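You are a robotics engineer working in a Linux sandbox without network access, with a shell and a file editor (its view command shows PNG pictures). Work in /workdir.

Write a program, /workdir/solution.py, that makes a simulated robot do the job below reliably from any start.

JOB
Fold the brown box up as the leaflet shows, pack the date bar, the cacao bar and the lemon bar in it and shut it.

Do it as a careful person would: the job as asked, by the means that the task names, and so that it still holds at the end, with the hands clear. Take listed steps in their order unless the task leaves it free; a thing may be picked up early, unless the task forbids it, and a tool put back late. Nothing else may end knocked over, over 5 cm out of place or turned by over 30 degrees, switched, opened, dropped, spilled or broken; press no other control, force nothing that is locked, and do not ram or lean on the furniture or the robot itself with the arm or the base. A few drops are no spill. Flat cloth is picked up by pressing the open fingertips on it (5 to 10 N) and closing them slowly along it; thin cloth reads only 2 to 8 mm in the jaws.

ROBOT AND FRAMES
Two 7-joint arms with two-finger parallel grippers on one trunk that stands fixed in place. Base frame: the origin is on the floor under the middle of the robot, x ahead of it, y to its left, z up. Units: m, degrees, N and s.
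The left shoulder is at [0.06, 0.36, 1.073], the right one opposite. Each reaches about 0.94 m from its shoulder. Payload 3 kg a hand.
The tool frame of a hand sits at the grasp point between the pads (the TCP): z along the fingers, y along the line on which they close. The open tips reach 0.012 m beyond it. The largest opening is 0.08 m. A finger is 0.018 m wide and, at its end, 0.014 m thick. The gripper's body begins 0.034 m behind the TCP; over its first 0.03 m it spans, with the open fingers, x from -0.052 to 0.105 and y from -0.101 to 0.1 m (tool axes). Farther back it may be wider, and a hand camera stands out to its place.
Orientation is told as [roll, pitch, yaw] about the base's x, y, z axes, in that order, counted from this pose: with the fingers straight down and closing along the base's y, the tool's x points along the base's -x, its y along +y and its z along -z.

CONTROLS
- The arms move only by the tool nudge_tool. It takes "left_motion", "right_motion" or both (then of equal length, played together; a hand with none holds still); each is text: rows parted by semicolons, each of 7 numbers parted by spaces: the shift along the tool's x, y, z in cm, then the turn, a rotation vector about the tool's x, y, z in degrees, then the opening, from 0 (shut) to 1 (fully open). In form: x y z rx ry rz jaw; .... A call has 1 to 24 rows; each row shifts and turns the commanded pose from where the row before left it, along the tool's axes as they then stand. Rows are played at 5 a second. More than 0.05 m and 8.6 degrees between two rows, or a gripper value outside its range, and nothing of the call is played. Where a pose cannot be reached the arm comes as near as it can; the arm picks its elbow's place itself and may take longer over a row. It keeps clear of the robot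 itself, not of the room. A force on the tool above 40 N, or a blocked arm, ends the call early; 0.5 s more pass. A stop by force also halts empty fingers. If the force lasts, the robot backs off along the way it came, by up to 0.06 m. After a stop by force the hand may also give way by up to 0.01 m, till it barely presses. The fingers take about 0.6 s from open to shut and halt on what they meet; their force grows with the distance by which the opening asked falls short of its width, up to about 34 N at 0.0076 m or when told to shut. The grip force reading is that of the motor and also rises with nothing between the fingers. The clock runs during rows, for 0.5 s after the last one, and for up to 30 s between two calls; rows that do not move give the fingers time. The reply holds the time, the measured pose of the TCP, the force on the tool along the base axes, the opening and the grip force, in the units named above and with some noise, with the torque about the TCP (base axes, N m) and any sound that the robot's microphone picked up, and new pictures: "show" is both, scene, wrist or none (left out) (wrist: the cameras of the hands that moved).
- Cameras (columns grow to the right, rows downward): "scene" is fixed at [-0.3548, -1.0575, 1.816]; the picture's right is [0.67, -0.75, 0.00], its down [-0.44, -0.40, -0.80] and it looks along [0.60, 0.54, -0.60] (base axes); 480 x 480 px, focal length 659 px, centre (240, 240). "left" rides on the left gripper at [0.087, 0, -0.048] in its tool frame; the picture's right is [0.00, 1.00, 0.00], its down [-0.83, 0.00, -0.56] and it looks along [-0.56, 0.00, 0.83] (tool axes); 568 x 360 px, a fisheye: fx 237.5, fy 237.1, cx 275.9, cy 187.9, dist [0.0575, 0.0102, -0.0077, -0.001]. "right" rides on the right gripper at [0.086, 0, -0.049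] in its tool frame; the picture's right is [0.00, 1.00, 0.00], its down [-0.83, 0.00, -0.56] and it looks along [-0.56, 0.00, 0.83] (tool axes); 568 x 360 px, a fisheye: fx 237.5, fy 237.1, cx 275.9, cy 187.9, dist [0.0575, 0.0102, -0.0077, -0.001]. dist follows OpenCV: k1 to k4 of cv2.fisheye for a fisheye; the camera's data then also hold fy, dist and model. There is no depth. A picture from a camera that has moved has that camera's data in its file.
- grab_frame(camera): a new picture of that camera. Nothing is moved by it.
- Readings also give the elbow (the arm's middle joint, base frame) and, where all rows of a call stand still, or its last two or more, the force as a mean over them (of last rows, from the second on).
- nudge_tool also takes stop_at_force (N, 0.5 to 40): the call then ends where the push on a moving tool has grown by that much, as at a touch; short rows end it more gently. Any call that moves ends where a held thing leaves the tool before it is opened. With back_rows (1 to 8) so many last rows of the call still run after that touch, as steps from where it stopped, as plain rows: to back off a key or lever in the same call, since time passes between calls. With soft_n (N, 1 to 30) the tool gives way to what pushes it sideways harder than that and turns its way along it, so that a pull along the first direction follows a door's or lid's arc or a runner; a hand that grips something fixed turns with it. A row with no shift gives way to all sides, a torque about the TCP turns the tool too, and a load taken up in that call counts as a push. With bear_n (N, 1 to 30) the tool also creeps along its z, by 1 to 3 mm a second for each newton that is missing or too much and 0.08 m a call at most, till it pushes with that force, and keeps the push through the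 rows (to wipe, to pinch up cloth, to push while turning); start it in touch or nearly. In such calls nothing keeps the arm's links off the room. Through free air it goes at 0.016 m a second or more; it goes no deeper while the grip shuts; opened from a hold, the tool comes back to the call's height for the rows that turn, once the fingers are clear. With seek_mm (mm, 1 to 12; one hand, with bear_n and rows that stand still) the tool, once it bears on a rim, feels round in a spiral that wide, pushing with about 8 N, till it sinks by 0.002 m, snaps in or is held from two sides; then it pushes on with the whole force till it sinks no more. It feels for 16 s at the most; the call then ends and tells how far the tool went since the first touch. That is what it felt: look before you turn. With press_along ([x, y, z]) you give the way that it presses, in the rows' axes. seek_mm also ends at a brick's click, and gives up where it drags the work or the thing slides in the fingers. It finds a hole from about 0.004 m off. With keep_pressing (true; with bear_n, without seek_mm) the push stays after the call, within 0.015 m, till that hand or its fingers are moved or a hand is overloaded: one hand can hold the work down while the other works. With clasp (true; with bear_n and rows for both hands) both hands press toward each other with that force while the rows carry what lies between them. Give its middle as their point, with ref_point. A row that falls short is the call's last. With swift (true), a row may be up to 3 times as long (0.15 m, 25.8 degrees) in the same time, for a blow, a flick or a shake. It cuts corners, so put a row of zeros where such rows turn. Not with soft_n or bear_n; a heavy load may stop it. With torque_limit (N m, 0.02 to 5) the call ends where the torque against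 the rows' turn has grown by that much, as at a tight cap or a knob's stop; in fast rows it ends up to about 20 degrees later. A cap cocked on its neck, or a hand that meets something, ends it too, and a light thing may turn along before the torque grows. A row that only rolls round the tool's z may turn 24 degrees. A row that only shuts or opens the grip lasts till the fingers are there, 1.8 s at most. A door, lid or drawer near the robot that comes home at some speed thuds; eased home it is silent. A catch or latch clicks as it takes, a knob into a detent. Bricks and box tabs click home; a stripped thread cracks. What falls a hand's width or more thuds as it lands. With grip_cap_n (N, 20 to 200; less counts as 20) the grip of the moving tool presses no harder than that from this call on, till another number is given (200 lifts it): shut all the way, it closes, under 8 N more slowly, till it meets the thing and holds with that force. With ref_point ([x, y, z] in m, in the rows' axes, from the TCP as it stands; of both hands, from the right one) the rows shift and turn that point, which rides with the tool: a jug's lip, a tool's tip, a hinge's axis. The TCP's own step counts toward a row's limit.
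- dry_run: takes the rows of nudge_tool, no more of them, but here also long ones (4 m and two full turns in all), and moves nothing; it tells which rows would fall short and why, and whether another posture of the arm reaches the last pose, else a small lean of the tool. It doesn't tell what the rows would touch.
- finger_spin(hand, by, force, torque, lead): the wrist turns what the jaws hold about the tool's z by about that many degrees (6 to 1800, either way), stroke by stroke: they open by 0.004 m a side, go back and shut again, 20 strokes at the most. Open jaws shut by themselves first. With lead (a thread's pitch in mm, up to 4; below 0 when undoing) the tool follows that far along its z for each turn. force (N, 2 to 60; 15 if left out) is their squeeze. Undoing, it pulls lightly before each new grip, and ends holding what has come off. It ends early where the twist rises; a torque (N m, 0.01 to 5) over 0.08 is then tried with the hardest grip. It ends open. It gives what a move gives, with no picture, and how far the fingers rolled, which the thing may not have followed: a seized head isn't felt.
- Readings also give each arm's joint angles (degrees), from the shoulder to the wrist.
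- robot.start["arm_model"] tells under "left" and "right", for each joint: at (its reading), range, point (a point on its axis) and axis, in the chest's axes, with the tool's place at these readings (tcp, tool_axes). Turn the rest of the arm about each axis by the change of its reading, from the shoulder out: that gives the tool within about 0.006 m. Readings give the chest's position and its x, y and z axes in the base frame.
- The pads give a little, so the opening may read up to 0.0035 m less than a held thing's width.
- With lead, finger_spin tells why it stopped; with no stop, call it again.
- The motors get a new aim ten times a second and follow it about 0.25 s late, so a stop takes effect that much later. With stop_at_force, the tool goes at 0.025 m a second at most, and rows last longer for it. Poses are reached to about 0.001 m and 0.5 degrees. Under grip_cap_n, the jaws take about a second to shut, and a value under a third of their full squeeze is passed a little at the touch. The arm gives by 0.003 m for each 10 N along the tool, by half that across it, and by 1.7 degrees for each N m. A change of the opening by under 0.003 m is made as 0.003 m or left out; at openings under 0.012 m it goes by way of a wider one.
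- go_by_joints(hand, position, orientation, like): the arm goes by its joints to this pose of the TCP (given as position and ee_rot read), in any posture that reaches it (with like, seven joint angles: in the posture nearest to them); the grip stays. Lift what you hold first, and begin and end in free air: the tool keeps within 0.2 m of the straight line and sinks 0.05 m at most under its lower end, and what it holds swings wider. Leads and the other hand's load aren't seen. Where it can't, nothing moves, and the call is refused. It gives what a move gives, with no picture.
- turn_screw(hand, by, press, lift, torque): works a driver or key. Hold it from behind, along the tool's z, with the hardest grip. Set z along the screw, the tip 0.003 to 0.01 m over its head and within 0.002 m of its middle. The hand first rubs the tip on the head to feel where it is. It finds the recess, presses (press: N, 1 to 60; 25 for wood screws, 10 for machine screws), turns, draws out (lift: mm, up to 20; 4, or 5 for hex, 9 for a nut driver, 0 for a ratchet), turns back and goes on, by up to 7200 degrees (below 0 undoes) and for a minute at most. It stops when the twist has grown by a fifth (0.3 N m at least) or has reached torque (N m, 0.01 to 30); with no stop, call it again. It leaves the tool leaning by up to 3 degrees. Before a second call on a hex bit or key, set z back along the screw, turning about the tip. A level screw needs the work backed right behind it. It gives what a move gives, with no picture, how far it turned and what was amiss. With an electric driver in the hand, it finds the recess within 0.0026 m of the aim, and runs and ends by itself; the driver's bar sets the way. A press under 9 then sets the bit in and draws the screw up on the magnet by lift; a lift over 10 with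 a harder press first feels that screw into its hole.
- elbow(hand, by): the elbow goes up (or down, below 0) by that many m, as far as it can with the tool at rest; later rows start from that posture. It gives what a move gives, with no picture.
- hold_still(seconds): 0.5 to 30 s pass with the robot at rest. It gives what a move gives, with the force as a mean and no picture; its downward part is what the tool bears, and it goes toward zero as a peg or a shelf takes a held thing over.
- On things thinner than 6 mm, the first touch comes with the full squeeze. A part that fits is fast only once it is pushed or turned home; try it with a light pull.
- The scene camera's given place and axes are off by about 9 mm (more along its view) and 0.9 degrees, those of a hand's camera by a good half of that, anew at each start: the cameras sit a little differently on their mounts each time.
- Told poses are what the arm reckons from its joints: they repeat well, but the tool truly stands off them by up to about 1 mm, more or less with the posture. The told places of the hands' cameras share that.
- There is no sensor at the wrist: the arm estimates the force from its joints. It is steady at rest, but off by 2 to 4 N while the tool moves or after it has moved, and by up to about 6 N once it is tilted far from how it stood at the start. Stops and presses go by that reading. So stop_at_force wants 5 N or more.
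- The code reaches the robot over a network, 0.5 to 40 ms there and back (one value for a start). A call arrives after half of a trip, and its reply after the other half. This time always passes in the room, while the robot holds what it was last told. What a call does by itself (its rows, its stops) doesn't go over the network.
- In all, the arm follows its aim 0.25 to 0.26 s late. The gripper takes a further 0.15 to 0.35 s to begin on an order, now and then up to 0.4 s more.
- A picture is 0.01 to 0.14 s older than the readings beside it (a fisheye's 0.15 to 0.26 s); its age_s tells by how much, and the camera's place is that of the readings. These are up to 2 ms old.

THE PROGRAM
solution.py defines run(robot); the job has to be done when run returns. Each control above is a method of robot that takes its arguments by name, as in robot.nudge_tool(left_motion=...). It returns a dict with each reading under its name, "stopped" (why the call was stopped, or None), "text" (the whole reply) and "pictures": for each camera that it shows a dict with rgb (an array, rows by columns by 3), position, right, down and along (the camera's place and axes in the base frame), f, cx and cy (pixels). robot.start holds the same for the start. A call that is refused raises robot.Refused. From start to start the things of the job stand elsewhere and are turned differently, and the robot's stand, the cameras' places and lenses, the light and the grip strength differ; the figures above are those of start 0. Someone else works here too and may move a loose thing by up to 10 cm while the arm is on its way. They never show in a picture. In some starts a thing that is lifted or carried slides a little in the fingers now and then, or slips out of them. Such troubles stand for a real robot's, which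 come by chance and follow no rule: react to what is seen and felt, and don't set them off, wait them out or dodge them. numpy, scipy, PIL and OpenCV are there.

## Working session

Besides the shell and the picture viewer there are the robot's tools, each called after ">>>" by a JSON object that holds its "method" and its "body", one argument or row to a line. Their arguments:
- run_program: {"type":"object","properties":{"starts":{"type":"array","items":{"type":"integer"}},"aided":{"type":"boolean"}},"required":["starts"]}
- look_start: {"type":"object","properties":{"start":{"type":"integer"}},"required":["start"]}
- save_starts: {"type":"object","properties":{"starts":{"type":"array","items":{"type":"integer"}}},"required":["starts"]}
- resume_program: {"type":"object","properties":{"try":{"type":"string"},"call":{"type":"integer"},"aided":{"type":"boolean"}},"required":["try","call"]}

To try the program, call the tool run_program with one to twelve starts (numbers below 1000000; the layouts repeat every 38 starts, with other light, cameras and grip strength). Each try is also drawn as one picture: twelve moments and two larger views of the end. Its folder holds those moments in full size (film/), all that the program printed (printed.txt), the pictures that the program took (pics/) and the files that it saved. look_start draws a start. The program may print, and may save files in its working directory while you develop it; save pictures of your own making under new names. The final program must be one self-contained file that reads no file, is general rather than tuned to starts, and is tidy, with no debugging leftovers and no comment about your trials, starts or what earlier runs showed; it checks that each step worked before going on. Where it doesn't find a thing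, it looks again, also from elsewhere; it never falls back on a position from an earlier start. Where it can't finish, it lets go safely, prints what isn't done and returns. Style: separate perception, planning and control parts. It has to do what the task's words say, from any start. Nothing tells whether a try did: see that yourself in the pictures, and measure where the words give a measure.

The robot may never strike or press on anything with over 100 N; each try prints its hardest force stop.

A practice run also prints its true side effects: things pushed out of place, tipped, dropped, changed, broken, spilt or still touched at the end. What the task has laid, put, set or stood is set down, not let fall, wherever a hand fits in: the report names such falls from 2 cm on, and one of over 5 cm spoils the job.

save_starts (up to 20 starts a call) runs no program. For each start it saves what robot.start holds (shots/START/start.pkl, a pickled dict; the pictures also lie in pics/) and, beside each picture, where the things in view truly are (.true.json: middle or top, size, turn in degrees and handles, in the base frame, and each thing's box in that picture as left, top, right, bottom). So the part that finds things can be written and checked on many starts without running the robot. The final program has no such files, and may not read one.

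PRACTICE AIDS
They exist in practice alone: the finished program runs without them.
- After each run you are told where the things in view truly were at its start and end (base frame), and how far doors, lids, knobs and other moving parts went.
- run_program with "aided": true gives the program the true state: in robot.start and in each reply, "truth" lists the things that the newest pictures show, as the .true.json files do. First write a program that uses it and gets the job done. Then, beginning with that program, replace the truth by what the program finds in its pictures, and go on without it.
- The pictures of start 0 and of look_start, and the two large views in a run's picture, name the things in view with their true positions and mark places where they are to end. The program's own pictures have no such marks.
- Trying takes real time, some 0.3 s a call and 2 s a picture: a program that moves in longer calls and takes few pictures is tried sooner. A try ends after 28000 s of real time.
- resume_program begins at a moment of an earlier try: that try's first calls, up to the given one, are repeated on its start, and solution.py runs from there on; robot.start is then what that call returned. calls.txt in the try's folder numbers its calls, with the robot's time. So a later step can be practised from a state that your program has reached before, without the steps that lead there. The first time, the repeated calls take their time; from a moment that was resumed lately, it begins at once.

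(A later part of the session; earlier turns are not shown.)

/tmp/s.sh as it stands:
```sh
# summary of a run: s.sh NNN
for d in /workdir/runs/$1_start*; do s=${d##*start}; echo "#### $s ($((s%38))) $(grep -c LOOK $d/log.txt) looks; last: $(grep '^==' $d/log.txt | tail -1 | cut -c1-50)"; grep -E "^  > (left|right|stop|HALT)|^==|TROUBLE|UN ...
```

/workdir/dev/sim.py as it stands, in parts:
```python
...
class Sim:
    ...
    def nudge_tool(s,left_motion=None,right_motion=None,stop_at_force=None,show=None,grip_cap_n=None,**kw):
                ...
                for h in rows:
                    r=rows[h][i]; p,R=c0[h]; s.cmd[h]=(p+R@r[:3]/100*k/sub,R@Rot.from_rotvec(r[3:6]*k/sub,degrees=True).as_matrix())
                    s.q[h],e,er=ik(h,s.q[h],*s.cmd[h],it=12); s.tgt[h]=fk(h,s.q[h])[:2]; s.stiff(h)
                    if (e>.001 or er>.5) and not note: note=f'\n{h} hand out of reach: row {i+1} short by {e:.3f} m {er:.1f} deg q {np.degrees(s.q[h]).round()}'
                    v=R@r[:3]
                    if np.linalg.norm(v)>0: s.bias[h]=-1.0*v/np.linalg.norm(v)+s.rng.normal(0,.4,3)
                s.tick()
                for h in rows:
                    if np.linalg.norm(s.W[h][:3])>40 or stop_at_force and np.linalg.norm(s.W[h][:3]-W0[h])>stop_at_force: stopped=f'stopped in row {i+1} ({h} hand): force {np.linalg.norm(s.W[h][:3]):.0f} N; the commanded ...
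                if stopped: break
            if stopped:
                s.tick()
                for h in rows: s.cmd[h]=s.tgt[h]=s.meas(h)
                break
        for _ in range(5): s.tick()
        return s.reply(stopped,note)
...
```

>>> {"method": "run_program", "body": {
  "starts": [92,89,50,52,53,55,57,58,59,60,61,62],
  "aided": true
}}

```text
start 92: the program ran to its end; ended at 773 s after 403 calls; force stops 0; side effects: none; picture: runs/040_start92/film.png
truly, at the start (base frame, m): brown box middle [0.64, -0.278, 0.741], turned 172.0 degrees; date bar middle [0.623, 0.004, 0.749], turned 21.0 degrees; brown box inside top [0.64, -0.279, 0.743], turned 172.0 degrees; cacao bar middle [0.686, 0.106, 0.749], turned -66.0 degrees; lemon bar middle [0.834, 0.048, 0.749], turned 36.0 degrees; pothos cutting middle [0.669, 0.185, 0.824], turned -20.0 degrees; brown box right side middle [0.538, -0.264, 0.741], turned to 0.0 degrees (shut 90.0, open 0.0); pothos cutting middle [0.723, 0.185, 0.824], turned 20.0 degrees; brown box right back ear middle [0.526, -0.356, 0.741], turned to 0.0 degrees (shut 90.0, open 0.0); glass tube middle [0.669, 0.275, 0.813], turned -90.0 degrees; pothos cutting middle [0.777, 0.185, 0.824], turned -5.0 degrees; brown box right front ear middle [0.551, -0.169, 0.741], turned to -0.0 degrees (shut 90.0, open 0.0); glass tube middle [0.723, 0.275, 0.813], turned -90.0 degrees; brown box back wall middle [0.627, -0.37, 0.741], turned to -0.0 degrees (shut 90.0, open 0.0); brown box front wall middle [0.653, -0.185, 0.741], turned to -0.0 degrees (shut 90.0, open 0.0); glass tube middle [0.777, 0.275, 0.813], turned -90.0 degrees
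truly, at the end (base frame, m): brown box middle [0.606, -0.165, 0.741], turned 163.0 degrees; date bar middle [0.558, -0.148, 0.752], turned -18.0 degrees; brown box inside top [0.606, -0.167, 0.743], turned 163.0 degrees; cacao bar middle [0.659, -0.181, 0.752], turned -17.0 degrees; lemon bar middle [0.608, -0.165, 0.752], turned -17.0 degrees; pothos cutting middle [0.669, 0.185, 0.824], turned -20.0 degrees; pothos cutting middle [0.723, 0.185, 0.824], turned 20.0 degrees; glass tube middle [0.723, 0.275, 0.813], turned -90.0 degrees; cutting holder middle [0.75, 0.185, 0.777], turned -90.0 degrees; pothos cutting middle [0.777, 0.185, 0.824], turned -5.0 degrees; glass tube middle [0.777, 0.275, 0.813], turned -90.0 degrees; tube holder middle [0.75, 0.275, 0.755], turned -90.0 degrees; brown box wall top middle [0.626, -0.099, 0.785], turned to 85.5 degrees (shut 90.0, open 0.0); pothos cutting middle [0.831, 0.185, 0.824], turned 10.0 degrees; brown box front wall middle [0.627, -0.096, 0.763], turned to 89.3 degrees (shut 90.0, open 0.0); brown box inner wall middle [0.625, -0.103, 0.764], turned to 93.5 degrees (shut 90.0, open 0.0)
truly, parts that move: brown box right side turns from 90 (shut) to 0 (open) degrees: 0 at the start, 0 to 135.5 on the way, 89.6 at the end; brown box right back ear turns from 90 (shut) to 0 (open) degrees: 0 at the start, -1.8 to 172 on the way, 89.5 at the end; brown box right front ear turns from 90 (shut) to 0 (open) degrees: -0 at the start, -1.8 to 172 on the way, 89.5 at the end; brown box back wall turns from 90 (shut) to 0 (open) degrees: -0 at the start, -1.5 to 90.7 on the way, 88.3 at the end; brown box front wall turns from 90 (shut) to 0 (open) degrees: -0 at the start, -0 to 92.5 on the way, 89.3 at the end; brown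 box left side turns from 90 (shut) to 0 (open) degrees: 0 at the start, 0 to 136.3 on the way, 89.4 at the end; brown box left back ear turns from 90 (shut) to 0 (open) degrees: 0 at the start, -3.2 to 172 on the way, 89.4 at the end; brown box left front ear turns from 90 (shut) to 0 (open) degrees: -0 at the start, -3.2 to 172 on the way, 89.5 at the end

start 89: the program ran to its end; ended at 814 s after 428 calls; force stops 1, the hardest at 40 N; side effects: none; picture: runs/040_start89/film.png
truly, at the start (base frame, m): brown box middle [0.722, -0.226, 0.741], turned 167.0 degrees; date bar middle [0.597, -0.035, 0.749], turned 76.0 degrees; brown box inside top [0.722, -0.228, 0.743], turned 167.0 degrees; cacao bar middle [0.87, 0.085, 0.749], turned -105.0 degrees; lemon bar middle [0.717, 0.002, 0.749], turned -170.0 degrees; pothos cutting middle [0.669, 0.185, 0.824], turned -20.0 degrees; pothos cutting middle [0.723, 0.185, 0.824], turned 20.0 degrees; glass tube middle [0.669, 0.275, 0.813], turned -90.0 degrees; brown box right back ear middle [0.601, -0.292, 0.741], turned to 0.0 degrees (shut 90.0, open 0.0); pothos cutting middle [0.777, 0.185, 0.824], turned -5.0 degrees; brown box right lid wing middle [0.589, -0.383, 0.741], turned to 0.0 degrees (shut 90.0, open 0.0); glass tube middle [0.723, 0.275, 0.813], turned -90.0 degrees; brown box right side middle [0.622, -0.202, 0.741], turned to 0.0 degrees (shut 90.0, open 0.0); cutting holder middle [0.75, 0.185, 0.777], turned -90.0 degrees; brown box back wall middle [0.701, -0.317, 0.741], turned to -0.0 degrees (shut 90.0, open 0.0); brown box lid middle [0.68, -0.402, 0.741], turned to 0.0 degrees (shut 90.0, open 0.0)
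truly, at the end (base frame, m): brown box middle [0.606, -0.179, 0.741], turned 163.0 degrees; date bar middle [0.557, -0.164, 0.752], turned -17.0 degrees; brown box inside top [0.605, -0.181, 0.743], turned 163.0 degrees; cacao bar middle [0.605, -0.182, 0.752], turned 163.0 degrees; lemon bar middle [0.657, -0.192, 0.752], turned 165.0 degrees; pothos cutting middle [0.669, 0.185, 0.824], turned -20.0 degrees; glass tube middle [0.669, 0.275, 0.813], turned -90.0 degrees; pothos cutting middle [0.723, 0.185, 0.824], turned 20.0 degrees; glass tube middle [0.723, 0.275, 0.813], turned -90.0 degrees; cutting holder middle [0.75, 0.185, 0.777], turned -90.0 degrees; pothos cutting middle [0.777, 0.185, 0.824], turned -5.0 degrees; glass tube middle [0.777, 0.275, 0.813], turned -90.0 degrees; tube holder middle [0.75, 0.275, 0.755], turned -90.0 degrees; brown box back wall middle [0.584, -0.249, 0.763], turned to 87.3 degrees (shut 90.0, open 0.0); pothos cutting middle [0.831, 0.185, 0.824], turned 10.0 degrees; brown box wall top middle [0.626, -0.114, 0.785], turned to 86.5 degrees (shut 90.0, open 0.0)
truly, parts that move: brown box right back ear turns from 90 (shut) to 0 (open) degrees: 0 at the start, -2.7 to 172 on the way, 89.3 at the end; brown box right lid wing turns from 90 (shut) to 0 (open) degrees: 0 at the start, 0 to 172 on the way, 89.6 at the end; brown box right side turns from 90 (shut) to 0 (open) degrees: 0 at the start, 0 to 136 on the way, 89.8 at the end; brown box back wall turns from 90 (shut) to 0 (open) degrees: -0 at the start, -1.4 to 90.6 on the way, 87.3 at the end; brown box lid turns from 90 (shut) to 0 (open) degrees: 0 at the start, -1.6 to 95.6 on the way, 95.6 at the end; brown box front wall turns from 90 (shut) to 0 (open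) degrees: -0 at the start, -0.1 to 92.5 on the way, 89.3 at the end; brown box right front ear turns from 90 (shut) to 0 (open) degrees: -0 at the start, -2.7 to 172 on the way, 89.5 at the end; brown box left side turns from 90 (shut) to 0 (open) degrees: 0 at the start, 0 to 137 on the way, 89.7 at the end

start 50: the program ran to its end; ended at 932 s after 497 calls; force stops 1, the hardest at 46 N; side effects: none; picture: runs/040_start50/film.png
truly, at the start (base frame, m): brown box middle [0.712, -0.254, 0.741], turned 165.0 degrees; date bar middle [0.612, 0.065, 0.749], turned -126.0 degrees; brown box inside top [0.712, -0.255, 0.743], turned 165.0 degrees; cacao bar middle [0.824, 0.116, 0.749], turned 7.0 degrees; lemon bar middle [0.785, 0.004, 0.749], turned 67.0 degrees; pothos cutting middle [0.669, 0.235, 0.824], turned -20.0 degrees; pothos cutting middle [0.723, 0.235, 0.824], turned 20.0 degrees; glass tube middle [0.669, 0.325, 0.813], turned -90.0 degrees; pothos cutting middle [0.777, 0.235, 0.824], turned -5.0 degrees; glass tube middle [0.723, 0.325, 0.813], turned -90.0 degrees; cutting holder middle [0.75, 0.235, 0.777], turned -90.0 degrees; brown box right back ear middle [0.589, -0.316, 0.741], turned to 0.0 degrees (shut 90.0, open 0.0); glass tube middle [0.777, 0.325, 0.813], turned -90.0 degrees; pothos cutting middle [0.831, 0.235, 0.824], turned 10.0 degrees; brown box right lid wing middle [0.574, -0.407, 0.741], turned to 0.0 degrees (shut 90.0, open 0.0); brown box right side middle [0.613, -0.227, 0.741], turned to 0.0 degrees (shut 90.0, open 0.0)
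truly, at the end (base frame, m): brown box middle [0.606, -0.147, 0.741], turned 163.0 degrees; date bar middle [0.558, -0.13, 0.752], turned 161.0 degrees; brown box inside top [0.605, -0.149, 0.743], turned 163.0 degrees; cacao bar middle [0.659, -0.165, 0.752], turned -17.0 degrees; lemon bar middle [0.609, -0.146, 0.752], turned -17.0 degrees; pothos cutting middle [0.669, 0.235, 0.824], turned -20.0 degrees; pothos cutting middle [0.723, 0.235, 0.824], turned 20.0 degrees; glass tube middle [0.669, 0.325, 0.813], turned -90.0 degrees; glass tube middle [0.723, 0.325, 0.813], turned -90.0 degrees; cutting holder middle [0.75, 0.235, 0.777], turned -90.0 degrees; pothos cutting middle [0.777, 0.235, 0.824], turned -5.0 degrees; brown box right front ear middle [0.574, -0.066, 0.763], turned to 89.5 degrees (shut 90.0, open 0.0); brown box wall top middle [0.626, -0.082, 0.785], turned to 87.5 degrees (shut 90.0, open 0.0); brown box front wall middle [0.627, -0.079, 0.763], turned to 89.3 degrees (shut 90.0, open 0.0); glass tube middle [0.777, 0.325, 0.813], turned -90.0 degrees; brown box inner wall middle [0.625, -0.086, 0.764], turned to 91.5 degrees (shut 90.0, open 0.0)
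truly, parts that move: brown box right back ear turns from 90 (shut) to 0 (open) degrees: 0 at the start, -4 to 172 on the way, 89.4 at the end; brown box right lid wing turns from 90 (shut) to 0 (open) degrees: 0 at the start, 0 to 172 on the way, 88.4 at the end; brown box right side turns from 90 (shut) to 0 (open) degrees: 0 at the start, 0 to 136.8 on the way, 89.6 at the end; brown box back wall turns from 90 (shut) to 0 (open) degrees: -0 at the start, -1.1 to 90.7 on the way, 87.2 at the end; brown box lid turns from 90 (shut) to 0 (open) degrees: 0 at the start, -0.9 to 94.4 on the way, 94.4 at the end; brown box front wall turns from 90 (shut) to 0 (open) degrees: -0 at the start, -0 to 92 on the way, 89.3 at the end; brown box right front ear turns from 90 (shut) to 0 (open) degrees: -0 at the start, -4 to 172 on the way, 89.5 at the end; brown box left side turns from 90 (shut) to 0 (open) degrees: 0 at the start, 0 to 137.3 on the way, 89.6 at the end

start 52: the program ran to its end; ended at 776 s after 398 calls; force stops 0; side effects: none; picture: runs/040_start52/film.png
truly, at the start (base frame, m): brown box middle [0.652, -0.187, 0.741], turned -167.0 degrees; date bar middle [0.594, 0.078, 0.749], turned -149.0 degrees; brown box inside top [0.653, -0.188, 0.743], turned -167.0 degrees; cacao bar middle [0.709, 0.186, 0.749], turned 173.0 degrees; lemon bar middle [0.779, 0.078, 0.749], turned 0.0 degrees; brown box right side middle [0.552, -0.21, 0.741], turned to 0.0 degrees (shut 90.0, open 0.0); brown box right back ear middle [0.573, -0.3, 0.741], turned to 0.0 degrees (shut 90.0, open 0.0); pothos cutting middle [0.669, 0.285, 0.824], turned -20.0 degrees; brown box back wall middle [0.674, -0.277, 0.741], turned to -0.0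 degrees (shut 90.0, open 0.0); brown box right front ear middle [0.531, -0.117, 0.741], turned to -0.0 degrees (shut 90.0, open 0.0); brown box front wall middle [0.631, -0.096, 0.741], turned to -0.0 degrees (shut 90.0, open 0.0); pothos cutting middle [0.723, 0.285, 0.824], turned 20.0 degrees; brown box right lid wing middle [0.603, -0.387, 0.741], turned to 0.0 degrees (shut 90.0, open 0.0); brown box wall top middle [0.626, -0.071, 0.741], turned to -0.0 degrees (shut 90.0, open 0.0); brown box lid middle [0.694, -0.363, 0.741], turned to 0.0 degrees (shut 90.0, open 0.0); brown box left side middle [0.753, -0.163, 0.741], turned to 0.0 degrees (shut 90.0, open 0.0)
truly, at the end (base frame, m): brown box middle [0.607, -0.144, 0.741], turned 163.0 degrees; brown box inside top [0.606, -0.146, 0.743], turned 163.0 degrees; cacao bar middle [0.656, -0.162, 0.752], turned 165.0 degrees; lemon bar middle [0.607, -0.144, 0.752], turned -17.0 degrees; pothos cutting middle [0.669, 0.285, 0.824], turned -20.0 degrees; pothos cutting middle [0.723, 0.285, 0.824], turned 20.0 degrees; glass tube middle [0.669, 0.375, 0.813], turned -90.0 degrees; cutting holder middle [0.75, 0.285, 0.777], turned -90.0 degrees; pothos cutting middle [0.777, 0.285, 0.824], turned -5.0 degrees; glass tube middle [0.723, 0.375, 0.813], turned -90.0 degrees; brown box wall top middle [0.627, -0.079, 0.785], turned to 87.4 degrees (shut 90.0, open 0.0); brown box front wall middle [0.628, -0.076, 0.763], turned to 89.3 degrees (shut 90.0, open 0.0); brown box inner wall middle [0.625, -0.082, 0.764], turned to 91.7 degrees (shut 90.0, open 0.0); brown box lid flap middle [0.624, -0.086, 0.761], turned to 85.7 degrees (shut 90.0, open 0.0); brown box right side middle [0.529, -0.121, 0.763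], turned to 89.7 degrees (shut 90.0, open 0.0); brown box right lid wing middle [0.531, -0.126, 0.765], turned to 88.1 degrees (shut 90.0, open 0.0)
truly, parts that move: brown box right side turns from 90 (shut) to 0 (open) degrees: 0 at the start, 0 to 129.7 on the way, 89.7 at the end; brown box right back ear turns from 90 (shut) to 0 (open) degrees: 0 at the start, 0 to 172 on the way, 89.5 at the end; brown box back wall turns from 90 (shut) to 0 (open) degrees: -0 at the start, -1.5 to 90.6 on the way, 88.6 at the end; brown box right front ear turns from 90 (shut) to 0 (open) degrees: -0 at the start, -0 to 172 on the way, 89.5 at the end; brown box front wall turns from 90 (shut) to 0 (open) degrees: -0 at the start, -0.1 to 92.5 on the way, 89.3 at the end; brown box right lid wing turns from 90 (shut) to 0 (open) degrees: 0 at the start, 0 to 172 on the way, 88.1 at the end; brown box wall top turns from 90 (shut) to 0 (open) degrees: -0 at the start, -0 to 97.5 on the way, 87.4 at the end; brown box lid turns from 90 (shut) to 0 (open) degrees: 0 at the start, -1.3 to 94.1 on the way, 94.1 at the end

start 53: the program ran to its end; ended at 784 s after 406 calls; force stops 0; side effects: none; picture: runs/040_start53/film.png
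truly, at the start (base frame, m): brown box middle [0.717, -0.181, 0.741], turned -179.0 degrees; date bar middle [0.681, 0.1, 0.749], turned -169.0 degrees; brown box inside top [0.717, -0.182, 0.743], turned -179.0 degrees; cacao bar middle [0.723, 0.197, 0.749], turned 85.0 degrees; lemon bar middle [0.856, 0.143, 0.749], turned 23.0 degrees; pothos cutting middle [0.669, 0.285, 0.824], turned -20.0 degrees; pothos cutting middle [0.723, 0.285, 0.824], turned 20.0 degrees; glass tube middle [0.669, 0.375, 0.813], turned -90.0 degrees; brown box right side middle [0.614, -0.183, 0.741], turned to 0.0 degrees (shut 90.0, open 0.0); brown box right back ear middle [0.616, -0.275, 0.741], turned to 0.0 degrees (shut 90.0, open 0.0); brown box right front ear middle [0.612, -0.087, 0.741], turned to -0.0 degrees (shut 90.0, open 0.0); glass tube middle [0.723, 0.375, 0.813], turned -90.0 degrees; pothos cutting middle [0.777, 0.285, 0.824], turned -5.0 degrees; brown box right lid wing middle [0.628, -0.367, 0.741], turned to 0.0 degrees (shut 90.0, open 0.0); cutting holder middle [0.75, 0.285, 0.777], turned -90.0 degrees; brown box back wall middle [0.719, -0.274, 0.741], turned to -0.0 degrees (shut 90.0, open 0.0)
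truly, at the end (base frame, m): brown box middle [0.604, -0.146, 0.741], turned 163.0 degrees; date bar middle [0.556, -0.133, 0.752], turned 164.0 degrees; brown box inside top [0.604, -0.147, 0.743], turned 163.0 degrees; cacao bar middle [0.655, -0.161, 0.752], turned -16.0 degrees; lemon bar middle [0.607, -0.144, 0.752], turned -17.0 degrees; pothos cutting middle [0.669, 0.285, 0.824], turned -20.0 degrees; pothos cutting middle [0.723, 0.285, 0.824], turned 20.0 degrees; glass tube middle [0.669, 0.375, 0.813], turned -90.0 degrees; cutting holder middle [0.75, 0.285, 0.777], turned -90.0 degrees; pothos cutting middle [0.777, 0.285, 0.824], turned -5.0 degrees; glass tube middle [0.723, 0.375, 0.813], turned -90.0 degrees; brown box wall top middle [0.624, -0.08, 0.785], turned to 88.0 degrees (shut 90.0, open 0.0); brown box front wall middle [0.625, -0.077, 0.763], turned to 89.3 degrees (shut 90.0, open 0.0); brown box inner wall middle [0.623, -0.084, 0.764], turned to 91.1 degrees (shut 90.0, open 0.0); brown box lid flap middle [0.622, -0.088, 0.761], turned to 84.7 degrees (shut 90.0, open 0.0); brown box right side middle [0.526, -0.122, 0.763], turned to 89.6 degrees (shut 90.0, open 0.0)
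truly, parts that move: brown box right side turns from 90 (shut) to 0 (open) degrees: 0 at the start, 0 to 134.9 on the way, 89.6 at the end; brown box right back ear turns from 90 (shut) to 0 (open) degrees: 0 at the start, -1.3 to 172 on the way, 89.4 at the end; brown box right front ear turns from 90 (shut) to 0 (open) degrees: -0 at the start, -1.3 to 172 on the way, 89.5 at the end; brown box right lid wing turns from 90 (shut) to 0 (open) degrees: 0 at the start, 0 to 172 on the way, 88.1 at the end; brown box back wall turns from 90 (shut) to 0 (open) degrees: -0 at the start, -0.9 to 90.7 on the way, 87.8 at the end; brown box front wall turns from 90 (shut) to 0 (open) degrees: -0 at the start, -0 to 92.4 on the way, 89.3 at the end; brown box wall top turns from 90 (shut) to 0 (open) degrees: -0 at the start, -0 to 97.3 on the way, 88 at the end; brown box left side turns from 90 (shut) to 0 (open) degrees: 0 at the start, 0 to 137.1 on the way, 89.6 at the end

start 55: the program ran to its end; ended at 738 s after 391 calls; force stops 0; side effects: none; picture: runs/040_start55/film.png
truly, at the start (base frame, m): brown box middle [0.695, -0.2, 0.741], turned 170.0 degrees; date bar middle [0.569, 0.045, 0.749], turned -173.0 degrees; brown box inside top [0.695, -0.202, 0.743], turned 170.0 degrees; cacao bar middle [0.766, 0.127, 0.749], turned 132.0 degrees; lemon bar middle [0.661, 0.141, 0.749], turned -167.0 degrees; pothos cutting middle [0.669, 0.285, 0.824], turned -20.0 degrees; pothos cutting middle [0.723, 0.285, 0.824], turned 20.0 degrees; brown box right lid wing middle [0.573, -0.366, 0.741], turned to 0.0 degrees (shut 90.0, open 0.0); brown box right back ear middle [0.578, -0.274, 0.741], turned to 0.0 degrees (shut 90.0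, open 0.0); glass tube middle [0.669, 0.375, 0.813], turned -90.0 degrees; pothos cutting middle [0.777, 0.285, 0.824], turned -5.0 degrees; glass tube middle [0.723, 0.375, 0.813], turned -90.0 degrees; brown box right side middle [0.593, -0.183, 0.741], turned to 0.0 degrees (shut 90.0, open 0.0); brown box lid middle [0.665, -0.379, 0.741], turned to 0.0 degrees (shut 90.0, open 0.0); brown box back wall middle [0.68, -0.292, 0.741], turned to -0.0 degrees (shut 90.0, open 0.0); cutting holder middle [0.75, 0.285, 0.777], turned -90.0 degrees
truly, at the end (base frame, m): brown box middle [0.606, -0.145, 0.741], turned 163.0 degrees; brown box inside top [0.606, -0.146, 0.743], turned 163.0 degrees; cacao bar middle [0.657, -0.161, 0.752], turned 164.0 degrees; lemon bar middle [0.607, -0.145, 0.752], turned 164.0 degrees; pothos cutting middle [0.669, 0.285, 0.824], turned -20.0 degrees; pothos cutting middle [0.723, 0.285, 0.824], turned 20.0 degrees; cutting holder middle [0.75, 0.285, 0.777], turned -90.0 degrees; pothos cutting middle [0.777, 0.285, 0.824], turned -5.0 degrees; brown box wall top middle [0.626, -0.079, 0.785], turned to 88.2 degrees (shut 90.0, open 0.0); brown box front wall middle [0.627, -0.076, 0.763], turned to 89.3 degrees (shut 90.0, open 0.0); brown box inner wall middle [0.625, -0.083, 0.764], turned to 90.8 degrees (shut 90.0, open 0.0); brown box right side middle [0.528, -0.121, 0.763], turned to 89.7 degrees (shut 90.0, open 0.0); brown box right lid wing middle [0.531, -0.127, 0.765], turned to 88.1 degrees (shut 90.0, open 0.0); glass tube middle [0.777, 0.375, 0.813], turned -90.0 degrees; pothos cutting middle [0.831, 0.285, 0.824], turned 10.0 degrees; brown box back wall middle [0.586, -0.214, 0.763], turned to 88.2 degrees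 (shut 90.0, open 0.0)
truly, parts that move: brown box right lid wing turns from 90 (shut) to 0 (open) degrees: 0 at the start, 0 to 172 on the way, 88.1 at the end; brown box right back ear turns from 90 (shut) to 0 (open) degrees: 0 at the start, -1.7 to 172 on the way, 89.5 at the end; brown box right side turns from 90 (shut) to 0 (open) degrees: 0 at the start, 0 to 135.1 on the way, 89.7 at the end; brown box lid turns from 90 (shut) to 0 (open) degrees: 0 at the start, -2.4 to 94.4 on the way, 94.4 at the end; brown box back wall turns from 90 (shut) to 0 (open) degrees: -0 at the start, -1 to 90.6 on the way, 88.2 at the end; brown box front wall turns from 90 (shut) to 0 (open) degrees: -0 at the start, -0 to 92.6 on the way, 89.3 at the end; brown box left side turns from 90 (shut) to 0 (open) degrees: 0 at the start, 0 to 137.5 on the way, 89.5 at the end; brown box right front ear turns from 90 (shut) to 0 (open) degrees: -0 at the start, -1.6 to 172 on the way, 89.5 at the end

start 57: the program ran to its end; ended at 833 s after 433 calls; force stops 1, the hardest at 40 N; side effects: none; picture: runs/040_start57/film.png
truly, at the start (base frame, m): brown box middle [0.642, -0.173, 0.741], turned -177.0 degrees; date bar middle [0.815, 0.136, 0.749], turned -36.0 degrees; brown box inside top [0.642, -0.175, 0.743], turned -177.0 degrees; cacao bar middle [0.638, 0.212, 0.749], turned 73.0 degrees; lemon bar middle [0.629, 0.1, 0.749], turned -161.0 degrees; pothos cutting middle [0.669, 0.285, 0.824], turned -20.0 degrees; pothos cutting middle [0.723, 0.285, 0.824], turned 20.0 degrees; brown box right back ear middle [0.544, -0.271, 0.741], turned to 0.0 degrees (shut 90.0, open 0.0); brown box back wall middle [0.647, -0.266, 0.741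], turned to -0.0 degrees (shut 90.0, open 0.0); brown box right side middle [0.539, -0.179, 0.741], turned to 0.0 degrees (shut 90.0, open 0.0); glass tube middle [0.669, 0.375, 0.813], turned -90.0 degrees; pothos cutting middle [0.777, 0.285, 0.824], turned -5.0 degrees; brown box right lid wing middle [0.559, -0.362, 0.741], turned to 0.0 degrees (shut 90.0, open 0.0); brown box lid middle [0.651, -0.354, 0.741], turned to 0.0 degrees (shut 90.0, open 0.0); glass tube middle [0.723, 0.375, 0.813], turned -90.0 degrees; brown box left back ear middle [0.749, -0.26, 0.741], turned to 0.0 degrees (shut 90.0, open 0.0)
truly, at the end (base frame, m): brown box middle [0.604, -0.145, 0.741], turned 163.0 degrees; date bar middle [0.553, -0.13, 0.752], turned -19.0 degrees; brown box inside top [0.604, -0.146, 0.743], turned 163.0 degrees; cacao bar middle [0.653, -0.164, 0.752], turned -14.0 degrees; lemon bar middle [0.602, -0.148, 0.752], turned 163.0 degrees; pothos cutting middle [0.669, 0.285, 0.824], turned -20.0 degrees; pothos cutting middle [0.723, 0.285, 0.824], turned 20.0 degrees; glass tube middle [0.669, 0.375, 0.813], turned -90.0 degrees; cutting holder middle [0.75, 0.285, 0.777], turned -90.0 degrees; pothos cutting middle [0.777, 0.285, 0.824], turned -5.0 degrees; glass tube middle [0.723, 0.375, 0.813], turned -90.0 degrees; brown box wall top middle [0.624, -0.079, 0.785], turned to 86.2 degrees (shut 90.0, open 0.0); brown box front wall middle [0.625, -0.076, 0.763], turned to 89.3 degrees (shut 90.0, open 0.0); brown box inner wall middle [0.623, -0.083, 0.764], turned to 92.8 degrees (shut 90.0, open 0.0); brown box right side middle [0.526, -0.121, 0.763], turned to 89.7 degrees (shut 90.0, open 0.0); brown box right lid wing middle [0.528, -0.127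, 0.766], turned to 87.9 degrees (shut 90.0, open 0.0)
truly, parts that move: brown box right back ear turns from 90 (shut) to 0 (open) degrees: 0 at the start, -0.1 to 172 on the way, 89.3 at the end; brown box back wall turns from 90 (shut) to 0 (open) degrees: -0 at the start, -1.3 to 90.6 on the way, 87.2 at the end; brown box right side turns from 90 (shut) to 0 (open) degrees: 0 at the start, 0 to 132.7 on the way, 89.7 at the end; brown box right lid wing turns from 90 (shut) to 0 (open) degrees: 0 at the start, 0 to 172 on the way, 87.9 at the end; brown box lid turns from 90 (shut) to 0 (open) degrees: 0 at the start, -2.5 to 94.8 on the way, 94.8 at the end; brown box left back ear turns from 90 (shut) to 0 (open) degrees: 0 at the start, -5.4 to 172 on the way, 89.3 at the end; brown box front wall turns from 90 (shut) to 0 (open) degrees: -0 at the start, -0 to 92.6 on the way, 89.3 at the end; brown box right front ear turns from 90 (shut) to 0 (open) degrees: -0 at the start, -0.1 to 172 on the way, 89.5 at the end

start 58: the program ran to its end; ended at 779 s after 408 calls; force stops 0; side effects: none; picture: runs/040_start58/film.png
truly, at the start (base frame, m): brown box middle [0.658, -0.118, 0.741], turned -161.0 degrees; date bar middle [0.629, 0.23, 0.749], turned -144.0 degrees; brown box inside top [0.659, -0.12, 0.743], turned -161.0 degrees; cacao bar middle [0.687, 0.131, 0.749], turned -97.0 degrees; lemon bar middle [0.786, 0.245, 0.749], turned 118.0 degrees; pothos cutting middle [0.669, 0.335, 0.824], turned -20.0 degrees; brown box right side middle [0.561, -0.152, 0.741], turned to 0.0 degrees (shut 90.0, open 0.0); brown box right back ear middle [0.591, -0.24, 0.741], turned to 0.0 degrees (shut 90.0, open 0.0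); brown box right front ear middle [0.529, -0.062, 0.741], turned to -0.0 degrees (shut 90.0, open 0.0); pothos cutting middle [0.723, 0.335, 0.824], turned 20.0 degrees; glass tube middle [0.669, 0.425, 0.813], turned -90.0 degrees; brown box right lid wing middle [0.63, -0.323, 0.741], turned to 0.0 degrees (shut 90.0, open 0.0); brown box back wall middle [0.689, -0.206, 0.741], turned to -0.0 degrees (shut 90.0, open 0.0); brown box front wall middle [0.627, -0.03, 0.741], turned to -0.0 degrees (shut 90.0, open 0.0); glass tube middle [0.723, 0.425, 0.813], turned -90.0 degrees; brown box wall top middle [0.619, -0.007, 0.741], turned to -0.0 degrees (shut 90.0, open 0.0)
truly, at the end (base frame, m): brown box middle [0.605, -0.146, 0.741], turned 163.0 degrees; date bar middle [0.557, -0.131, 0.752], turned 166.0 degrees; brown box inside top [0.605, -0.148, 0.743], turned 163.0 degrees; cacao bar middle [0.656, -0.163, 0.752], turned 162.0 degrees; lemon bar middle [0.607, -0.146, 0.752], turned 164.0 degrees; pothos cutting middle [0.669, 0.335, 0.824], turned -20.0 degrees; pothos cutting middle [0.723, 0.335, 0.824], turned 20.0 degrees; glass tube middle [0.669, 0.425, 0.813], turned -90.0 degrees; brown box wall top middle [0.625, -0.081, 0.785], turned to 86.3 degrees (shut 90.0, open 0.0); cutting holder middle [0.75, 0.335, 0.777], turned -90.0 degrees; brown box front wall middle [0.626, -0.078, 0.763], turned to 89.3 degrees (shut 90.0, open 0.0); pothos cutting middle [0.777, 0.335, 0.824], turned -5.0 degrees; brown box inner wall middle [0.624, -0.084, 0.764], turned to 92.7 degrees (shut 90.0, open 0.0); brown box right side middle [0.527, -0.123, 0.763], turned to 89.9 degrees (shut 90.0, open 0.0); glass tube middle [0.723, 0.425, 0.813], turned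 -90.0 degrees; brown box back wall middle [0.585, -0.216, 0.763], turned to 88.3 degrees (shut 90.0, open 0.0)
truly, parts that move: brown box right side turns from 90 (shut) to 0 (open) degrees: 0 at the start, 0 to 134.7 on the way, 89.9 at the end; brown box right back ear turns from 90 (shut) to 0 (open) degrees: 0 at the start, -1 to 172.1 on the way, 90 at the end; brown box right front ear turns from 90 (shut) to 0 (open) degrees: -0 at the start, -1 to 172.1 on the way, 89.5 at the end; brown box right lid wing turns from 90 (shut) to 0 (open) degrees: 0 at the start, 0 to 172 on the way, 88.3 at the end; brown box back wall turns from 90 (shut) to 0 (open) degrees: -0 at the start, -1 to 90.7 on the way, 88.3 at the end; brown box front wall turns from 90 (shut) to 0 (open) degrees: -0 at the start, -0.2 to 92.7 on the way, 89.3 at the end; brown box wall top turns from 90 (shut) to 0 (open) degrees: -0 at the start, -0 to 98.2 on the way, 86.3 at the end; brown box inner wall turns from 90 (shut) to 0 (open) degrees: 0 at the start, 0 to 103.2 on the way, 92.7 at the end

start 59: the program ran to its end; ended at 806 s after 419 calls; force stops 1, the hardest at 40 N; side effects: none; picture: runs/040_start59/film.png
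truly, at the start (base frame, m): brown box middle [0.722, -0.177, 0.741], turned -175.0 degrees; date bar middle [0.592, 0.068, 0.749], turned -173.0 degrees; brown box inside top [0.722, -0.179, 0.743], turned -175.0 degrees; cacao bar middle [0.726, 0.096, 0.749], turned 82.0 degrees; lemon bar middle [0.823, 0.192, 0.749], turned -164.0 degrees; pothos cutting middle [0.669, 0.285, 0.824], turned -20.0 degrees; pothos cutting middle [0.723, 0.285, 0.824], turned 20.0 degrees; pothos cutting middle [0.777, 0.285, 0.824], turned -5.0 degrees; glass tube middle [0.669, 0.375, 0.813], turned -90.0 degrees; brown box right side middle [0.619, -0.185, 0.741], turned to 0.0 degrees (shut 90.0, open 0.0); brown box right back ear middle [0.627, -0.278, 0.741], turned to 0.0 degrees (shut 90.0, open 0.0); glass tube middle [0.723, 0.375, 0.813], turned -90.0 degrees; cutting holder middle [0.75, 0.285, 0.777], turned -90.0 degrees; brown box right front ear middle [0.612, -0.09, 0.741], turned to -0.0 degrees (shut 90.0, open 0.0); pothos cutting middle [0.831, 0.285, 0.824], turned 10.0 degrees; brown box right lid wing middle [0.644, -0.368, 0.741], turned to 0.0 degrees (shut 90.0, open 0.0)
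truly, at the end (base frame, m): brown box middle [0.605, -0.142, 0.741], turned 163.0 degrees; date bar middle [0.556, -0.125, 0.752], turned 158.0 degrees; brown box inside top [0.605, -0.144, 0.743], turned 163.0 degrees; cacao bar middle [0.657, -0.157, 0.752], turned -17.0 degrees; lemon bar middle [0.607, -0.143, 0.752], turned 163.0 degrees; pothos cutting middle [0.669, 0.285, 0.824], turned -20.0 degrees; pothos cutting middle [0.723, 0.285, 0.824], turned 20.0 degrees; glass tube middle [0.669, 0.375, 0.813], turned -90.0 degrees; cutting holder middle [0.75, 0.285, 0.777], turned -90.0 degrees; pothos cutting middle [0.777, 0.285, 0.824], turned -5.0 degrees; glass tube middle [0.723, 0.375, 0.813], turned -90.0 degrees; brown box wall top middle [0.625, -0.076, 0.785], turned to 86.5 degrees (shut 90.0, open 0.0); brown box front wall middle [0.626, -0.073, 0.763], turned to 89.3 degrees (shut 90.0, open 0.0); brown box inner wall middle [0.624, -0.08, 0.764], turned to 92.6 degrees (shut 90.0, open 0.0); brown box right side middle [0.527, -0.118, 0.763], turned to 89.6 degrees (shut 90.0, open 0.0); brown box right lid wing middle [0.53, -0.123, 0.765], turned to 87.8 degrees (shut 90.0, open 0.0)
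truly, parts that move: brown box right side turns from 90 (shut) to 0 (open) degrees: 0 at the start, 0 to 134.7 on the way, 89.6 at the end; brown box right back ear turns from 90 (shut) to 0 (open) degrees: 0 at the start, -0.9 to 172 on the way, 89.5 at the end; brown box right front ear turns from 90 (shut) to 0 (open) degrees: -0 at the start, -0.9 to 172 on the way, 89.5 at the end; brown box right lid wing turns from 90 (shut) to 0 (open) degrees: 0 at the start, 0 to 172 on the way, 87.8 at the end; brown box back wall turns from 90 (shut) to 0 (open) degrees: -0 at the start, -1.1 to 90.6 on the way, 88.6 at the end; brown box front wall turns from 90 (shut) to 0 (open) degrees: -0 at the start, -0 to 92.9 on the way, 89.3 at the end; brown box wall top turns from 90 (shut) to 0 (open) degrees: -0 at the start, -0 to 98.1 on the way, 86.5 at the end; brown box left side turns from 90 (shut) to 0 (open) degrees: 0 at the start, 0 to 136.7 on the way, 89.5 at the end

start 60: the program ran to its end; ended at 840 s after 445 calls; force stops 1, the hardest at 40 N; side effects: none; picture: runs/040_start60/film.png
truly, at the start (base frame, m): brown box middle [0.695, -0.185, 0.741], turned 173.0 degrees; date bar middle [0.603, 0.156, 0.749], turned 90.0 degrees; brown box inside top [0.695, -0.186, 0.743], turned 173.0 degrees; cacao bar middle [0.783, 0.1, 0.749], turned -157.0 degrees; lemon bar middle [0.595, 0.038, 0.749], turned -15.0 degrees; pothos cutting middle [0.669, 0.285, 0.824], turned -20.0 degrees; pothos cutting middle [0.723, 0.285, 0.824], turned 20.0 degrees; pothos cutting middle [0.777, 0.285, 0.824], turned -5.0 degrees; cutting holder middle [0.75, 0.285, 0.777], turned -90.0 degrees; glass tube middle [0.669, 0.375, 0.813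], turned -90.0 degrees; glass tube middle [0.723, 0.375, 0.813], turned -90.0 degrees; pothos cutting middle [0.831, 0.285, 0.824], turned 10.0 degrees; glass tube middle [0.777, 0.375, 0.813], turned -90.0 degrees; tube holder middle [0.75, 0.375, 0.755], turned -90.0 degrees; brown box right side middle [0.592, -0.172, 0.741], turned to 0.0 degrees (shut 90.0, open 0.0); glass tube middle [0.831, 0.375, 0.813], turned -90.0 degrees
truly, at the end (base frame, m): brown box middle [0.606, -0.145, 0.741], turned 163.0 degrees; date bar middle [0.559, -0.13, 0.752], turned -17.0 degrees; brown box inside top [0.606, -0.147, 0.743], turned 163.0 degrees; lemon bar middle [0.608, -0.148, 0.752], turned -17.0 degrees; pothos cutting middle [0.669, 0.285, 0.824], turned -20.0 degrees; pothos cutting middle [0.723, 0.285, 0.824], turned 20.0 degrees; glass tube middle [0.669, 0.375, 0.813], turned -90.0 degrees; cutting holder middle [0.75, 0.285, 0.777], turned -90.0 degrees; brown box wall top middle [0.627, -0.08, 0.785], turned to 85.7 degrees (shut 90.0, open 0.0); brown box front wall middle [0.628, -0.077, 0.763], turned to 89.3 degrees (shut 90.0, open 0.0); brown box inner wall middle [0.626, -0.083, 0.764], turned to 93.3 degrees (shut 90.0, open 0.0); brown box right side middle [0.528, -0.121, 0.763], turned to 89.7 degrees (shut 90.0, open 0.0); brown box right lid wing middle [0.531, -0.127, 0.765], turned to 87.9 degrees (shut 90.0, open 0.0); tube holder middle [0.75, 0.375, 0.755], turned -90.0 degrees; brown box back wall middle [0.585, -0.214, 0.763], turned to 87.9 degrees (shut 90.0, open 0.0); brown box lid middle [0.604, -0.152, 0.781], turned to 95.0 degrees (shut 90.0, open 0.0)
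truly, parts that move: brown box right side turns from 90 (shut) to 0 (open) degrees: 0 at the start, 0 to 135.4 on the way, 89.7 at the end; brown box right back ear turns from 90 (shut) to 0 (open) degrees: 0 at the start, -1.7 to 172 on the way, 89.4 at the end; brown box right front ear turns from 90 (shut) to 0 (open) degrees: -0 at the start, -1.7 to 172 on the way, 89.5 at the end; brown box back wall turns from 90 (shut) to 0 (open) degrees: -0 at the start, -1.1 to 90.7 on the way, 87.9 at the end; brown box right lid wing turns from 90 (shut) to 0 (open) degrees: 0 at the start, 0 to 172 on the way, 87.9 at the end; brown box front wall turns from 90 (shut) to 0 (open) degrees: -0 at the start, -0.1 to 92.5 on the way, 89.3 at the end; brown box left side turns from 90 (shut) to 0 (open) degrees: 0 at the start, 0 to 136.8 on the way, 89.7 at the end; brown box wall top turns from 90 (shut) to 0 (open) degrees: -0 at the start, -0 to 98 on the way, 85.7 at the end

start 61: the program ran to its end; ended at 821 s after 435 calls; force stops 0; side effects: none; picture: runs/040_start61/film.png
truly, at the start (base frame, m): brown box middle [0.668, -0.127, 0.741], turned -168.0 degrees; date bar middle [0.613, 0.122, 0.749], turned 180.0 degrees; brown box inside top [0.668, -0.128, 0.743], turned -168.0 degrees; cacao bar middle [0.771, 0.177, 0.749], turned 92.0 degrees; lemon bar middle [0.776, 0.044, 0.749], turned 97.0 degrees; pothos cutting middle [0.669, 0.285, 0.824], turned -20.0 degrees; pothos cutting middle [0.723, 0.285, 0.824], turned 20.0 degrees; pothos cutting middle [0.777, 0.285, 0.824], turned -5.0 degrees; glass tube middle [0.669, 0.375, 0.813], turned -90.0 degrees; glass tube middle [0.723, 0.375, 0.813], turned -90.0 degrees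; cutting holder middle [0.75, 0.285, 0.777], turned -90.0 degrees; brown box right side middle [0.567, -0.148, 0.741], turned to 0.0 degrees (shut 90.0, open 0.0); pothos cutting middle [0.831, 0.285, 0.824], turned 10.0 degrees; brown box right back ear middle [0.586, -0.238, 0.741], turned to 0.0 degrees (shut 90.0, open 0.0); brown box back wall middle [0.687, -0.218, 0.741], turned to -0.0 degrees (shut 90.0, open 0.0); glass tube middle [0.777, 0.375, 0.813], turned -90.0 degrees
truly, at the end (base frame, m): brown box middle [0.606, -0.146, 0.741], turned 163.0 degrees; brown box inside top [0.605, -0.148, 0.743], turned 163.0 degrees; cacao bar middle [0.657, -0.16, 0.752], turned -17.0 degrees; lemon bar middle [0.607, -0.143, 0.752], turned -17.0 degrees; pothos cutting middle [0.669, 0.285, 0.824], turned -20.0 degrees; pothos cutting middle [0.723, 0.285, 0.824], turned 20.0 degrees; cutting holder middle [0.75, 0.285, 0.777], turned -90.0 degrees; pothos cutting middle [0.777, 0.285, 0.824], turned -5.0 degrees; glass tube middle [0.723, 0.375, 0.813], turned -90.0 degrees; brown box wall top middle [0.626, -0.081, 0.785], turned to 86.3 degrees (shut 90.0, open 0.0); brown box front wall middle [0.627, -0.078, 0.763], turned to 89.3 degrees (shut 90.0, open 0.0); brown box inner wall middle [0.625, -0.085, 0.764], turned to 92.7 degrees (shut 90.0, open 0.0); brown box right side middle [0.528, -0.123, 0.763], turned to 89.7 degrees (shut 90.0, open 0.0); brown box right lid wing middle [0.53, -0.128, 0.766], turned to 88.3 degrees (shut 90.0, open 0.0); glass tube middle [0.777, 0.375, 0.813], turned -90.0 degrees; pothos cutting middle [0.831, 0.285, 0.824], turned 10.0 degrees
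truly, parts that move: brown box right side turns from 90 (shut) to 0 (open) degrees: 0 at the start, 0 to 134.7 on the way, 89.7 at the end; brown box right back ear turns from 90 (shut) to 0 (open) degrees: 0 at the start, -1 to 172 on the way, 91.3 at the end; brown box back wall turns from 90 (shut) to 0 (open) degrees: -0 at the start, -1 to 90.7 on the way, 87.4 at the end; brown box inner wall turns from 90 (shut) to 0 (open) degrees: 0 at the start, 0 to 108.4 on the way, 92.7 at the end; brown box wall top turns from 90 (shut) to 0 (open) degrees: -0 at the start, -0 to 97.5 on the way, 86.3 at the end; brown box right front ear turns from 90 (shut) to 0 (open) degrees: -0 at the start, -1 to 172 on the way, 89.5 at the end; brown box right lid wing turns from 90 (shut) to 0 (open) degrees: 0 at the start, 0 to 172 on the way, 88.3 at the end; brown box left side turns from 90 (shut) to 0 (open) degrees: 0 at the start, 0 to 136.9 on the way, 89.5 at the end

start 62: the program ran to its end; ended at 800 s after 417 calls; force stops 0; side effects: none; picture: runs/040_start62/film.png
truly, at the start (base frame, m): brown box middle [0.671, -0.198, 0.741], turned 158.0 degrees; date bar middle [0.587, 0.185, 0.749], turned 23.0 degrees; brown box inside top [0.67, -0.199, 0.743], turned 158.0 degrees; cacao bar middle [0.79, 0.188, 0.749], turned 171.0 degrees; lemon bar middle [0.693, 0.106, 0.749], turned -22.0 degrees; brown box right back ear middle [0.541, -0.244, 0.741], turned to 0.0 degrees (shut 90.0, open 0.0); brown box right lid wing middle [0.515, -0.333, 0.741], turned to 0.0 degrees (shut 90.0, open 0.0); brown box back wall middle [0.636, -0.284, 0.741], turned to -0.0 degrees (shut 90.0, open 0.0); brown box lid middle [0.602,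 -0.365, 0.741], turned to -0.0 degrees (shut 90.0, open 0.0); pothos cutting middle [0.669, 0.285, 0.824], turned -20.0 degrees; brown box right side middle [0.576, -0.158, 0.741], turned to 0.0 degrees (shut 90.0, open 0.0); brown box lid flap middle [0.571, -0.443, 0.741], turned to 0.0 degrees (shut 90.0, open 0.0); pothos cutting middle [0.723, 0.285, 0.824], turned 20.0 degrees; brown box left lid wing middle [0.687, -0.403, 0.741], turned to 0.0 degrees (shut 90.0, open 0.0); brown box left back ear middle [0.731, -0.322, 0.741], turned to 0.0 degrees (shut 90.0, open 0.0); brown box right front ear middle [0.612, -0.07, 0.741], turned to -0.0 degrees (shut 90.0, open 0.0)
truly, at the end (base frame, m): brown box middle [0.606, -0.143, 0.741], turned 163.0 degrees; date bar middle [0.556, -0.129, 0.752], turned -16.0 degrees; brown box inside top [0.606, -0.145, 0.743], turned 163.0 degrees; cacao bar middle [0.657, -0.161, 0.752], turned 163.0 degrees; lemon bar middle [0.607, -0.145, 0.752], turned -17.0 degrees; pothos cutting middle [0.669, 0.285, 0.824], turned -20.0 degrees; pothos cutting middle [0.723, 0.285, 0.824], turned 20.0 degrees; glass tube middle [0.669, 0.375, 0.813], turned -90.0 degrees; cutting holder middle [0.75, 0.285, 0.777], turned -90.0 degrees; pothos cutting middle [0.777, 0.285, 0.824], turned -5.0 degrees; glass tube middle [0.723, 0.375, 0.813], turned -90.0 degrees; brown box wall top middle [0.626, -0.078, 0.785], turned to 89.3 degrees (shut 90.0, open 0.0); brown box front wall middle [0.627, -0.075, 0.763], turned to 89.3 degrees (shut 90.0, open 0.0); brown box inner wall middle [0.625, -0.081, 0.763], turned to 89.7 degrees (shut 90.0, open 0.0); brown box right side middle [0.528, -0.12, 0.763], turned to 89.7 degrees (shut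 90.0, open 0.0); brown box right lid wing middle [0.531, -0.125, 0.765], turned to 88.2 degrees (shut 90.0, open 0.0)
truly, parts that move: brown box right back ear turns from 90 (shut) to 0 (open) degrees: 0 at the start, -2.9 to 172 on the way, 89.5 at the end; brown box right lid wing turns from 90 (shut) to 0 (open) degrees: 0 at the start, 0 to 172 on the way, 88.2 at the end; brown box back wall turns from 90 (shut) to 0 (open) degrees: -0 at the start, -1.1 to 90.6 on the way, 88.3 at the end; brown box lid turns from 90 (shut) to 0 (open) degrees: -0 at the start, -2.4 to 94.4 on the way, 94.4 at the end; brown box right side turns from 90 (shut) to 0 (open) degrees: 0 at the start, 0 to 136.1 on the way, 89.7 at the end; brown box lid flap turns from 90 (shut) to 0 (open) degrees: 0 at the start, 0 to 121.1 on the way, 85.4 at the end; brown box left lid wing turns from 90 (shut) to 0 (open) degrees: 0 at the start, 0 to 172 on the way, 88.7 at the end; brown box left back ear turns from 90 (shut) to 0 (open) degrees: 0 at the start, -3.6 to 172 on the way, 89.4 at the end
```

```bash
cd /workdir; bash /tmp/s.sh 040 | sed -E 's/PULL ([a-z])[a-z]* [^|]*/P\1/g; s/the force on the tool passed its limit/F/; s/the commanded pose is now the measured one//'; cat > /tmp/st.sh <<'EOF'
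for d in /workdir/runs/$1_*; do awk -v d=${d##*/} '/^==/{st=$2} /^[a-z]+ +t /{last=$1; t=$3} /^  > stopped.*force on the tool passed/{print d, "step",st,"after",last,t, substr($0,5,32)}' $d/log.txt; done
EOF
bash /tmp/st.sh 040
```

```text
#### 50 (12) 26 looks; last: == 10 end t 928.5
== 3 t 124.8| UNWOUND right|== 5 t 294.0| > stopped in row 6 (left hand): F at 46 N | > right hand : row 6 (row 6: joint 5, 6 at its end (1 is at the shoulder); short by 0.019 m and 1.0 degrees)| > right hand : row 2 (row 2: joint 5, 6 at its end (1 is at the shoulder); short by 0.014 m and 1.0 degrees)| > right hand : row 1 (row 1: joint 5, 6 at its end (1 is at the shoulder); short by 0.01 m and 0.0 degrees)| UNWOUND right|== 8 t 653.3| Pc| Pl| > stopped in row 8 (left hand): the held thing left the tool; |
#### 52 (14) 21 looks; last: == 10 end t 772.8
== 3 t 127.0| UNWOUND right|== 8 t 531.5| Pc| Pl|
#### 53 (15) 22 looks; last: == 10 end t 780.5
== 3 t 125.1| UNWOUND right|== 8 t 537.1| Pc| Pl|
#### 55 (17) 21 looks; last: == 10 end t 735.3
== 3 t 122.9| UNWOUND right|== 8 t 511.9| Pl|
#### 57 (19) 24 looks; last: == 10 end t 829.6
== 3 t 126.2| UNWOUND right|== 6 t 396.8| > stopped in row 5 (right hand): F at 40 N |== 8 t 586.0| Pd| Pc|
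#### 58 (20) 22 looks; last: == 10 end t 776.2
== 5 t 298.5| UNWOUND right|== 8 t 531.8| Pd| Pl|
#### 59 (21) 23 looks; last: == 10 end t 802.1
== 3 t 124.9| UNWOUND right|== 6 t 374.9| > stopped in row 5 (left hand): F at 40 N | UNWOUND right|== 8 t 572.0| Pl|
#### 60 (22) 24 looks; last: == 10 end t 834.9
== 3 t 125.3| UNWOUND right|== 6 t 394.1| > stopped in row 5 (right hand): F at 40 N |== 8 t 583.7| Pd| Pc|
#### 61 (23) 23 looks; last: == 10 end t 816.0
== 3 t 122.9| UNWOUND right|== 8 t 531.2| > HALT the bar is not in the jaws| Pc| Pl|
#### 62 (24) 21 looks; last: == 10 end t 796.7
== 3 t 124.4| UNWOUND right|== 8 t 523.0| Pd| Pc| Pc|
#### 89 (13) 24 looks; last: == 10 end t 811.5
== 3 t 124.8| UNWOUND right|== 6 t 387.4| > stopped in row 5 (right hand): F at 40 N | UNWOUND right|== 8 t 580.0| Pc|
#### 92 (16) 21 looks; last: == 10 end t 770.2
== 3 t 122.3| UNWOUND right|== 7 t 465.5| UNWOUND right|== 8 t 525.0| Pc| Pl|
040_start50 step 5 after freed 351.7 stopped in row 6 (left hand): th
040_start57 step 6 after lifted 452.6 stopped in row 5 (right hand): t
040_start59 step 6 after lifted 454.8 stopped in row 5 (left hand): th
040_start60 step 6 after lifted 450.3 stopped in row 5 (right hand): t
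040_start89 step 6 after lifted 443.1 stopped in row 5 (right hand): t
```

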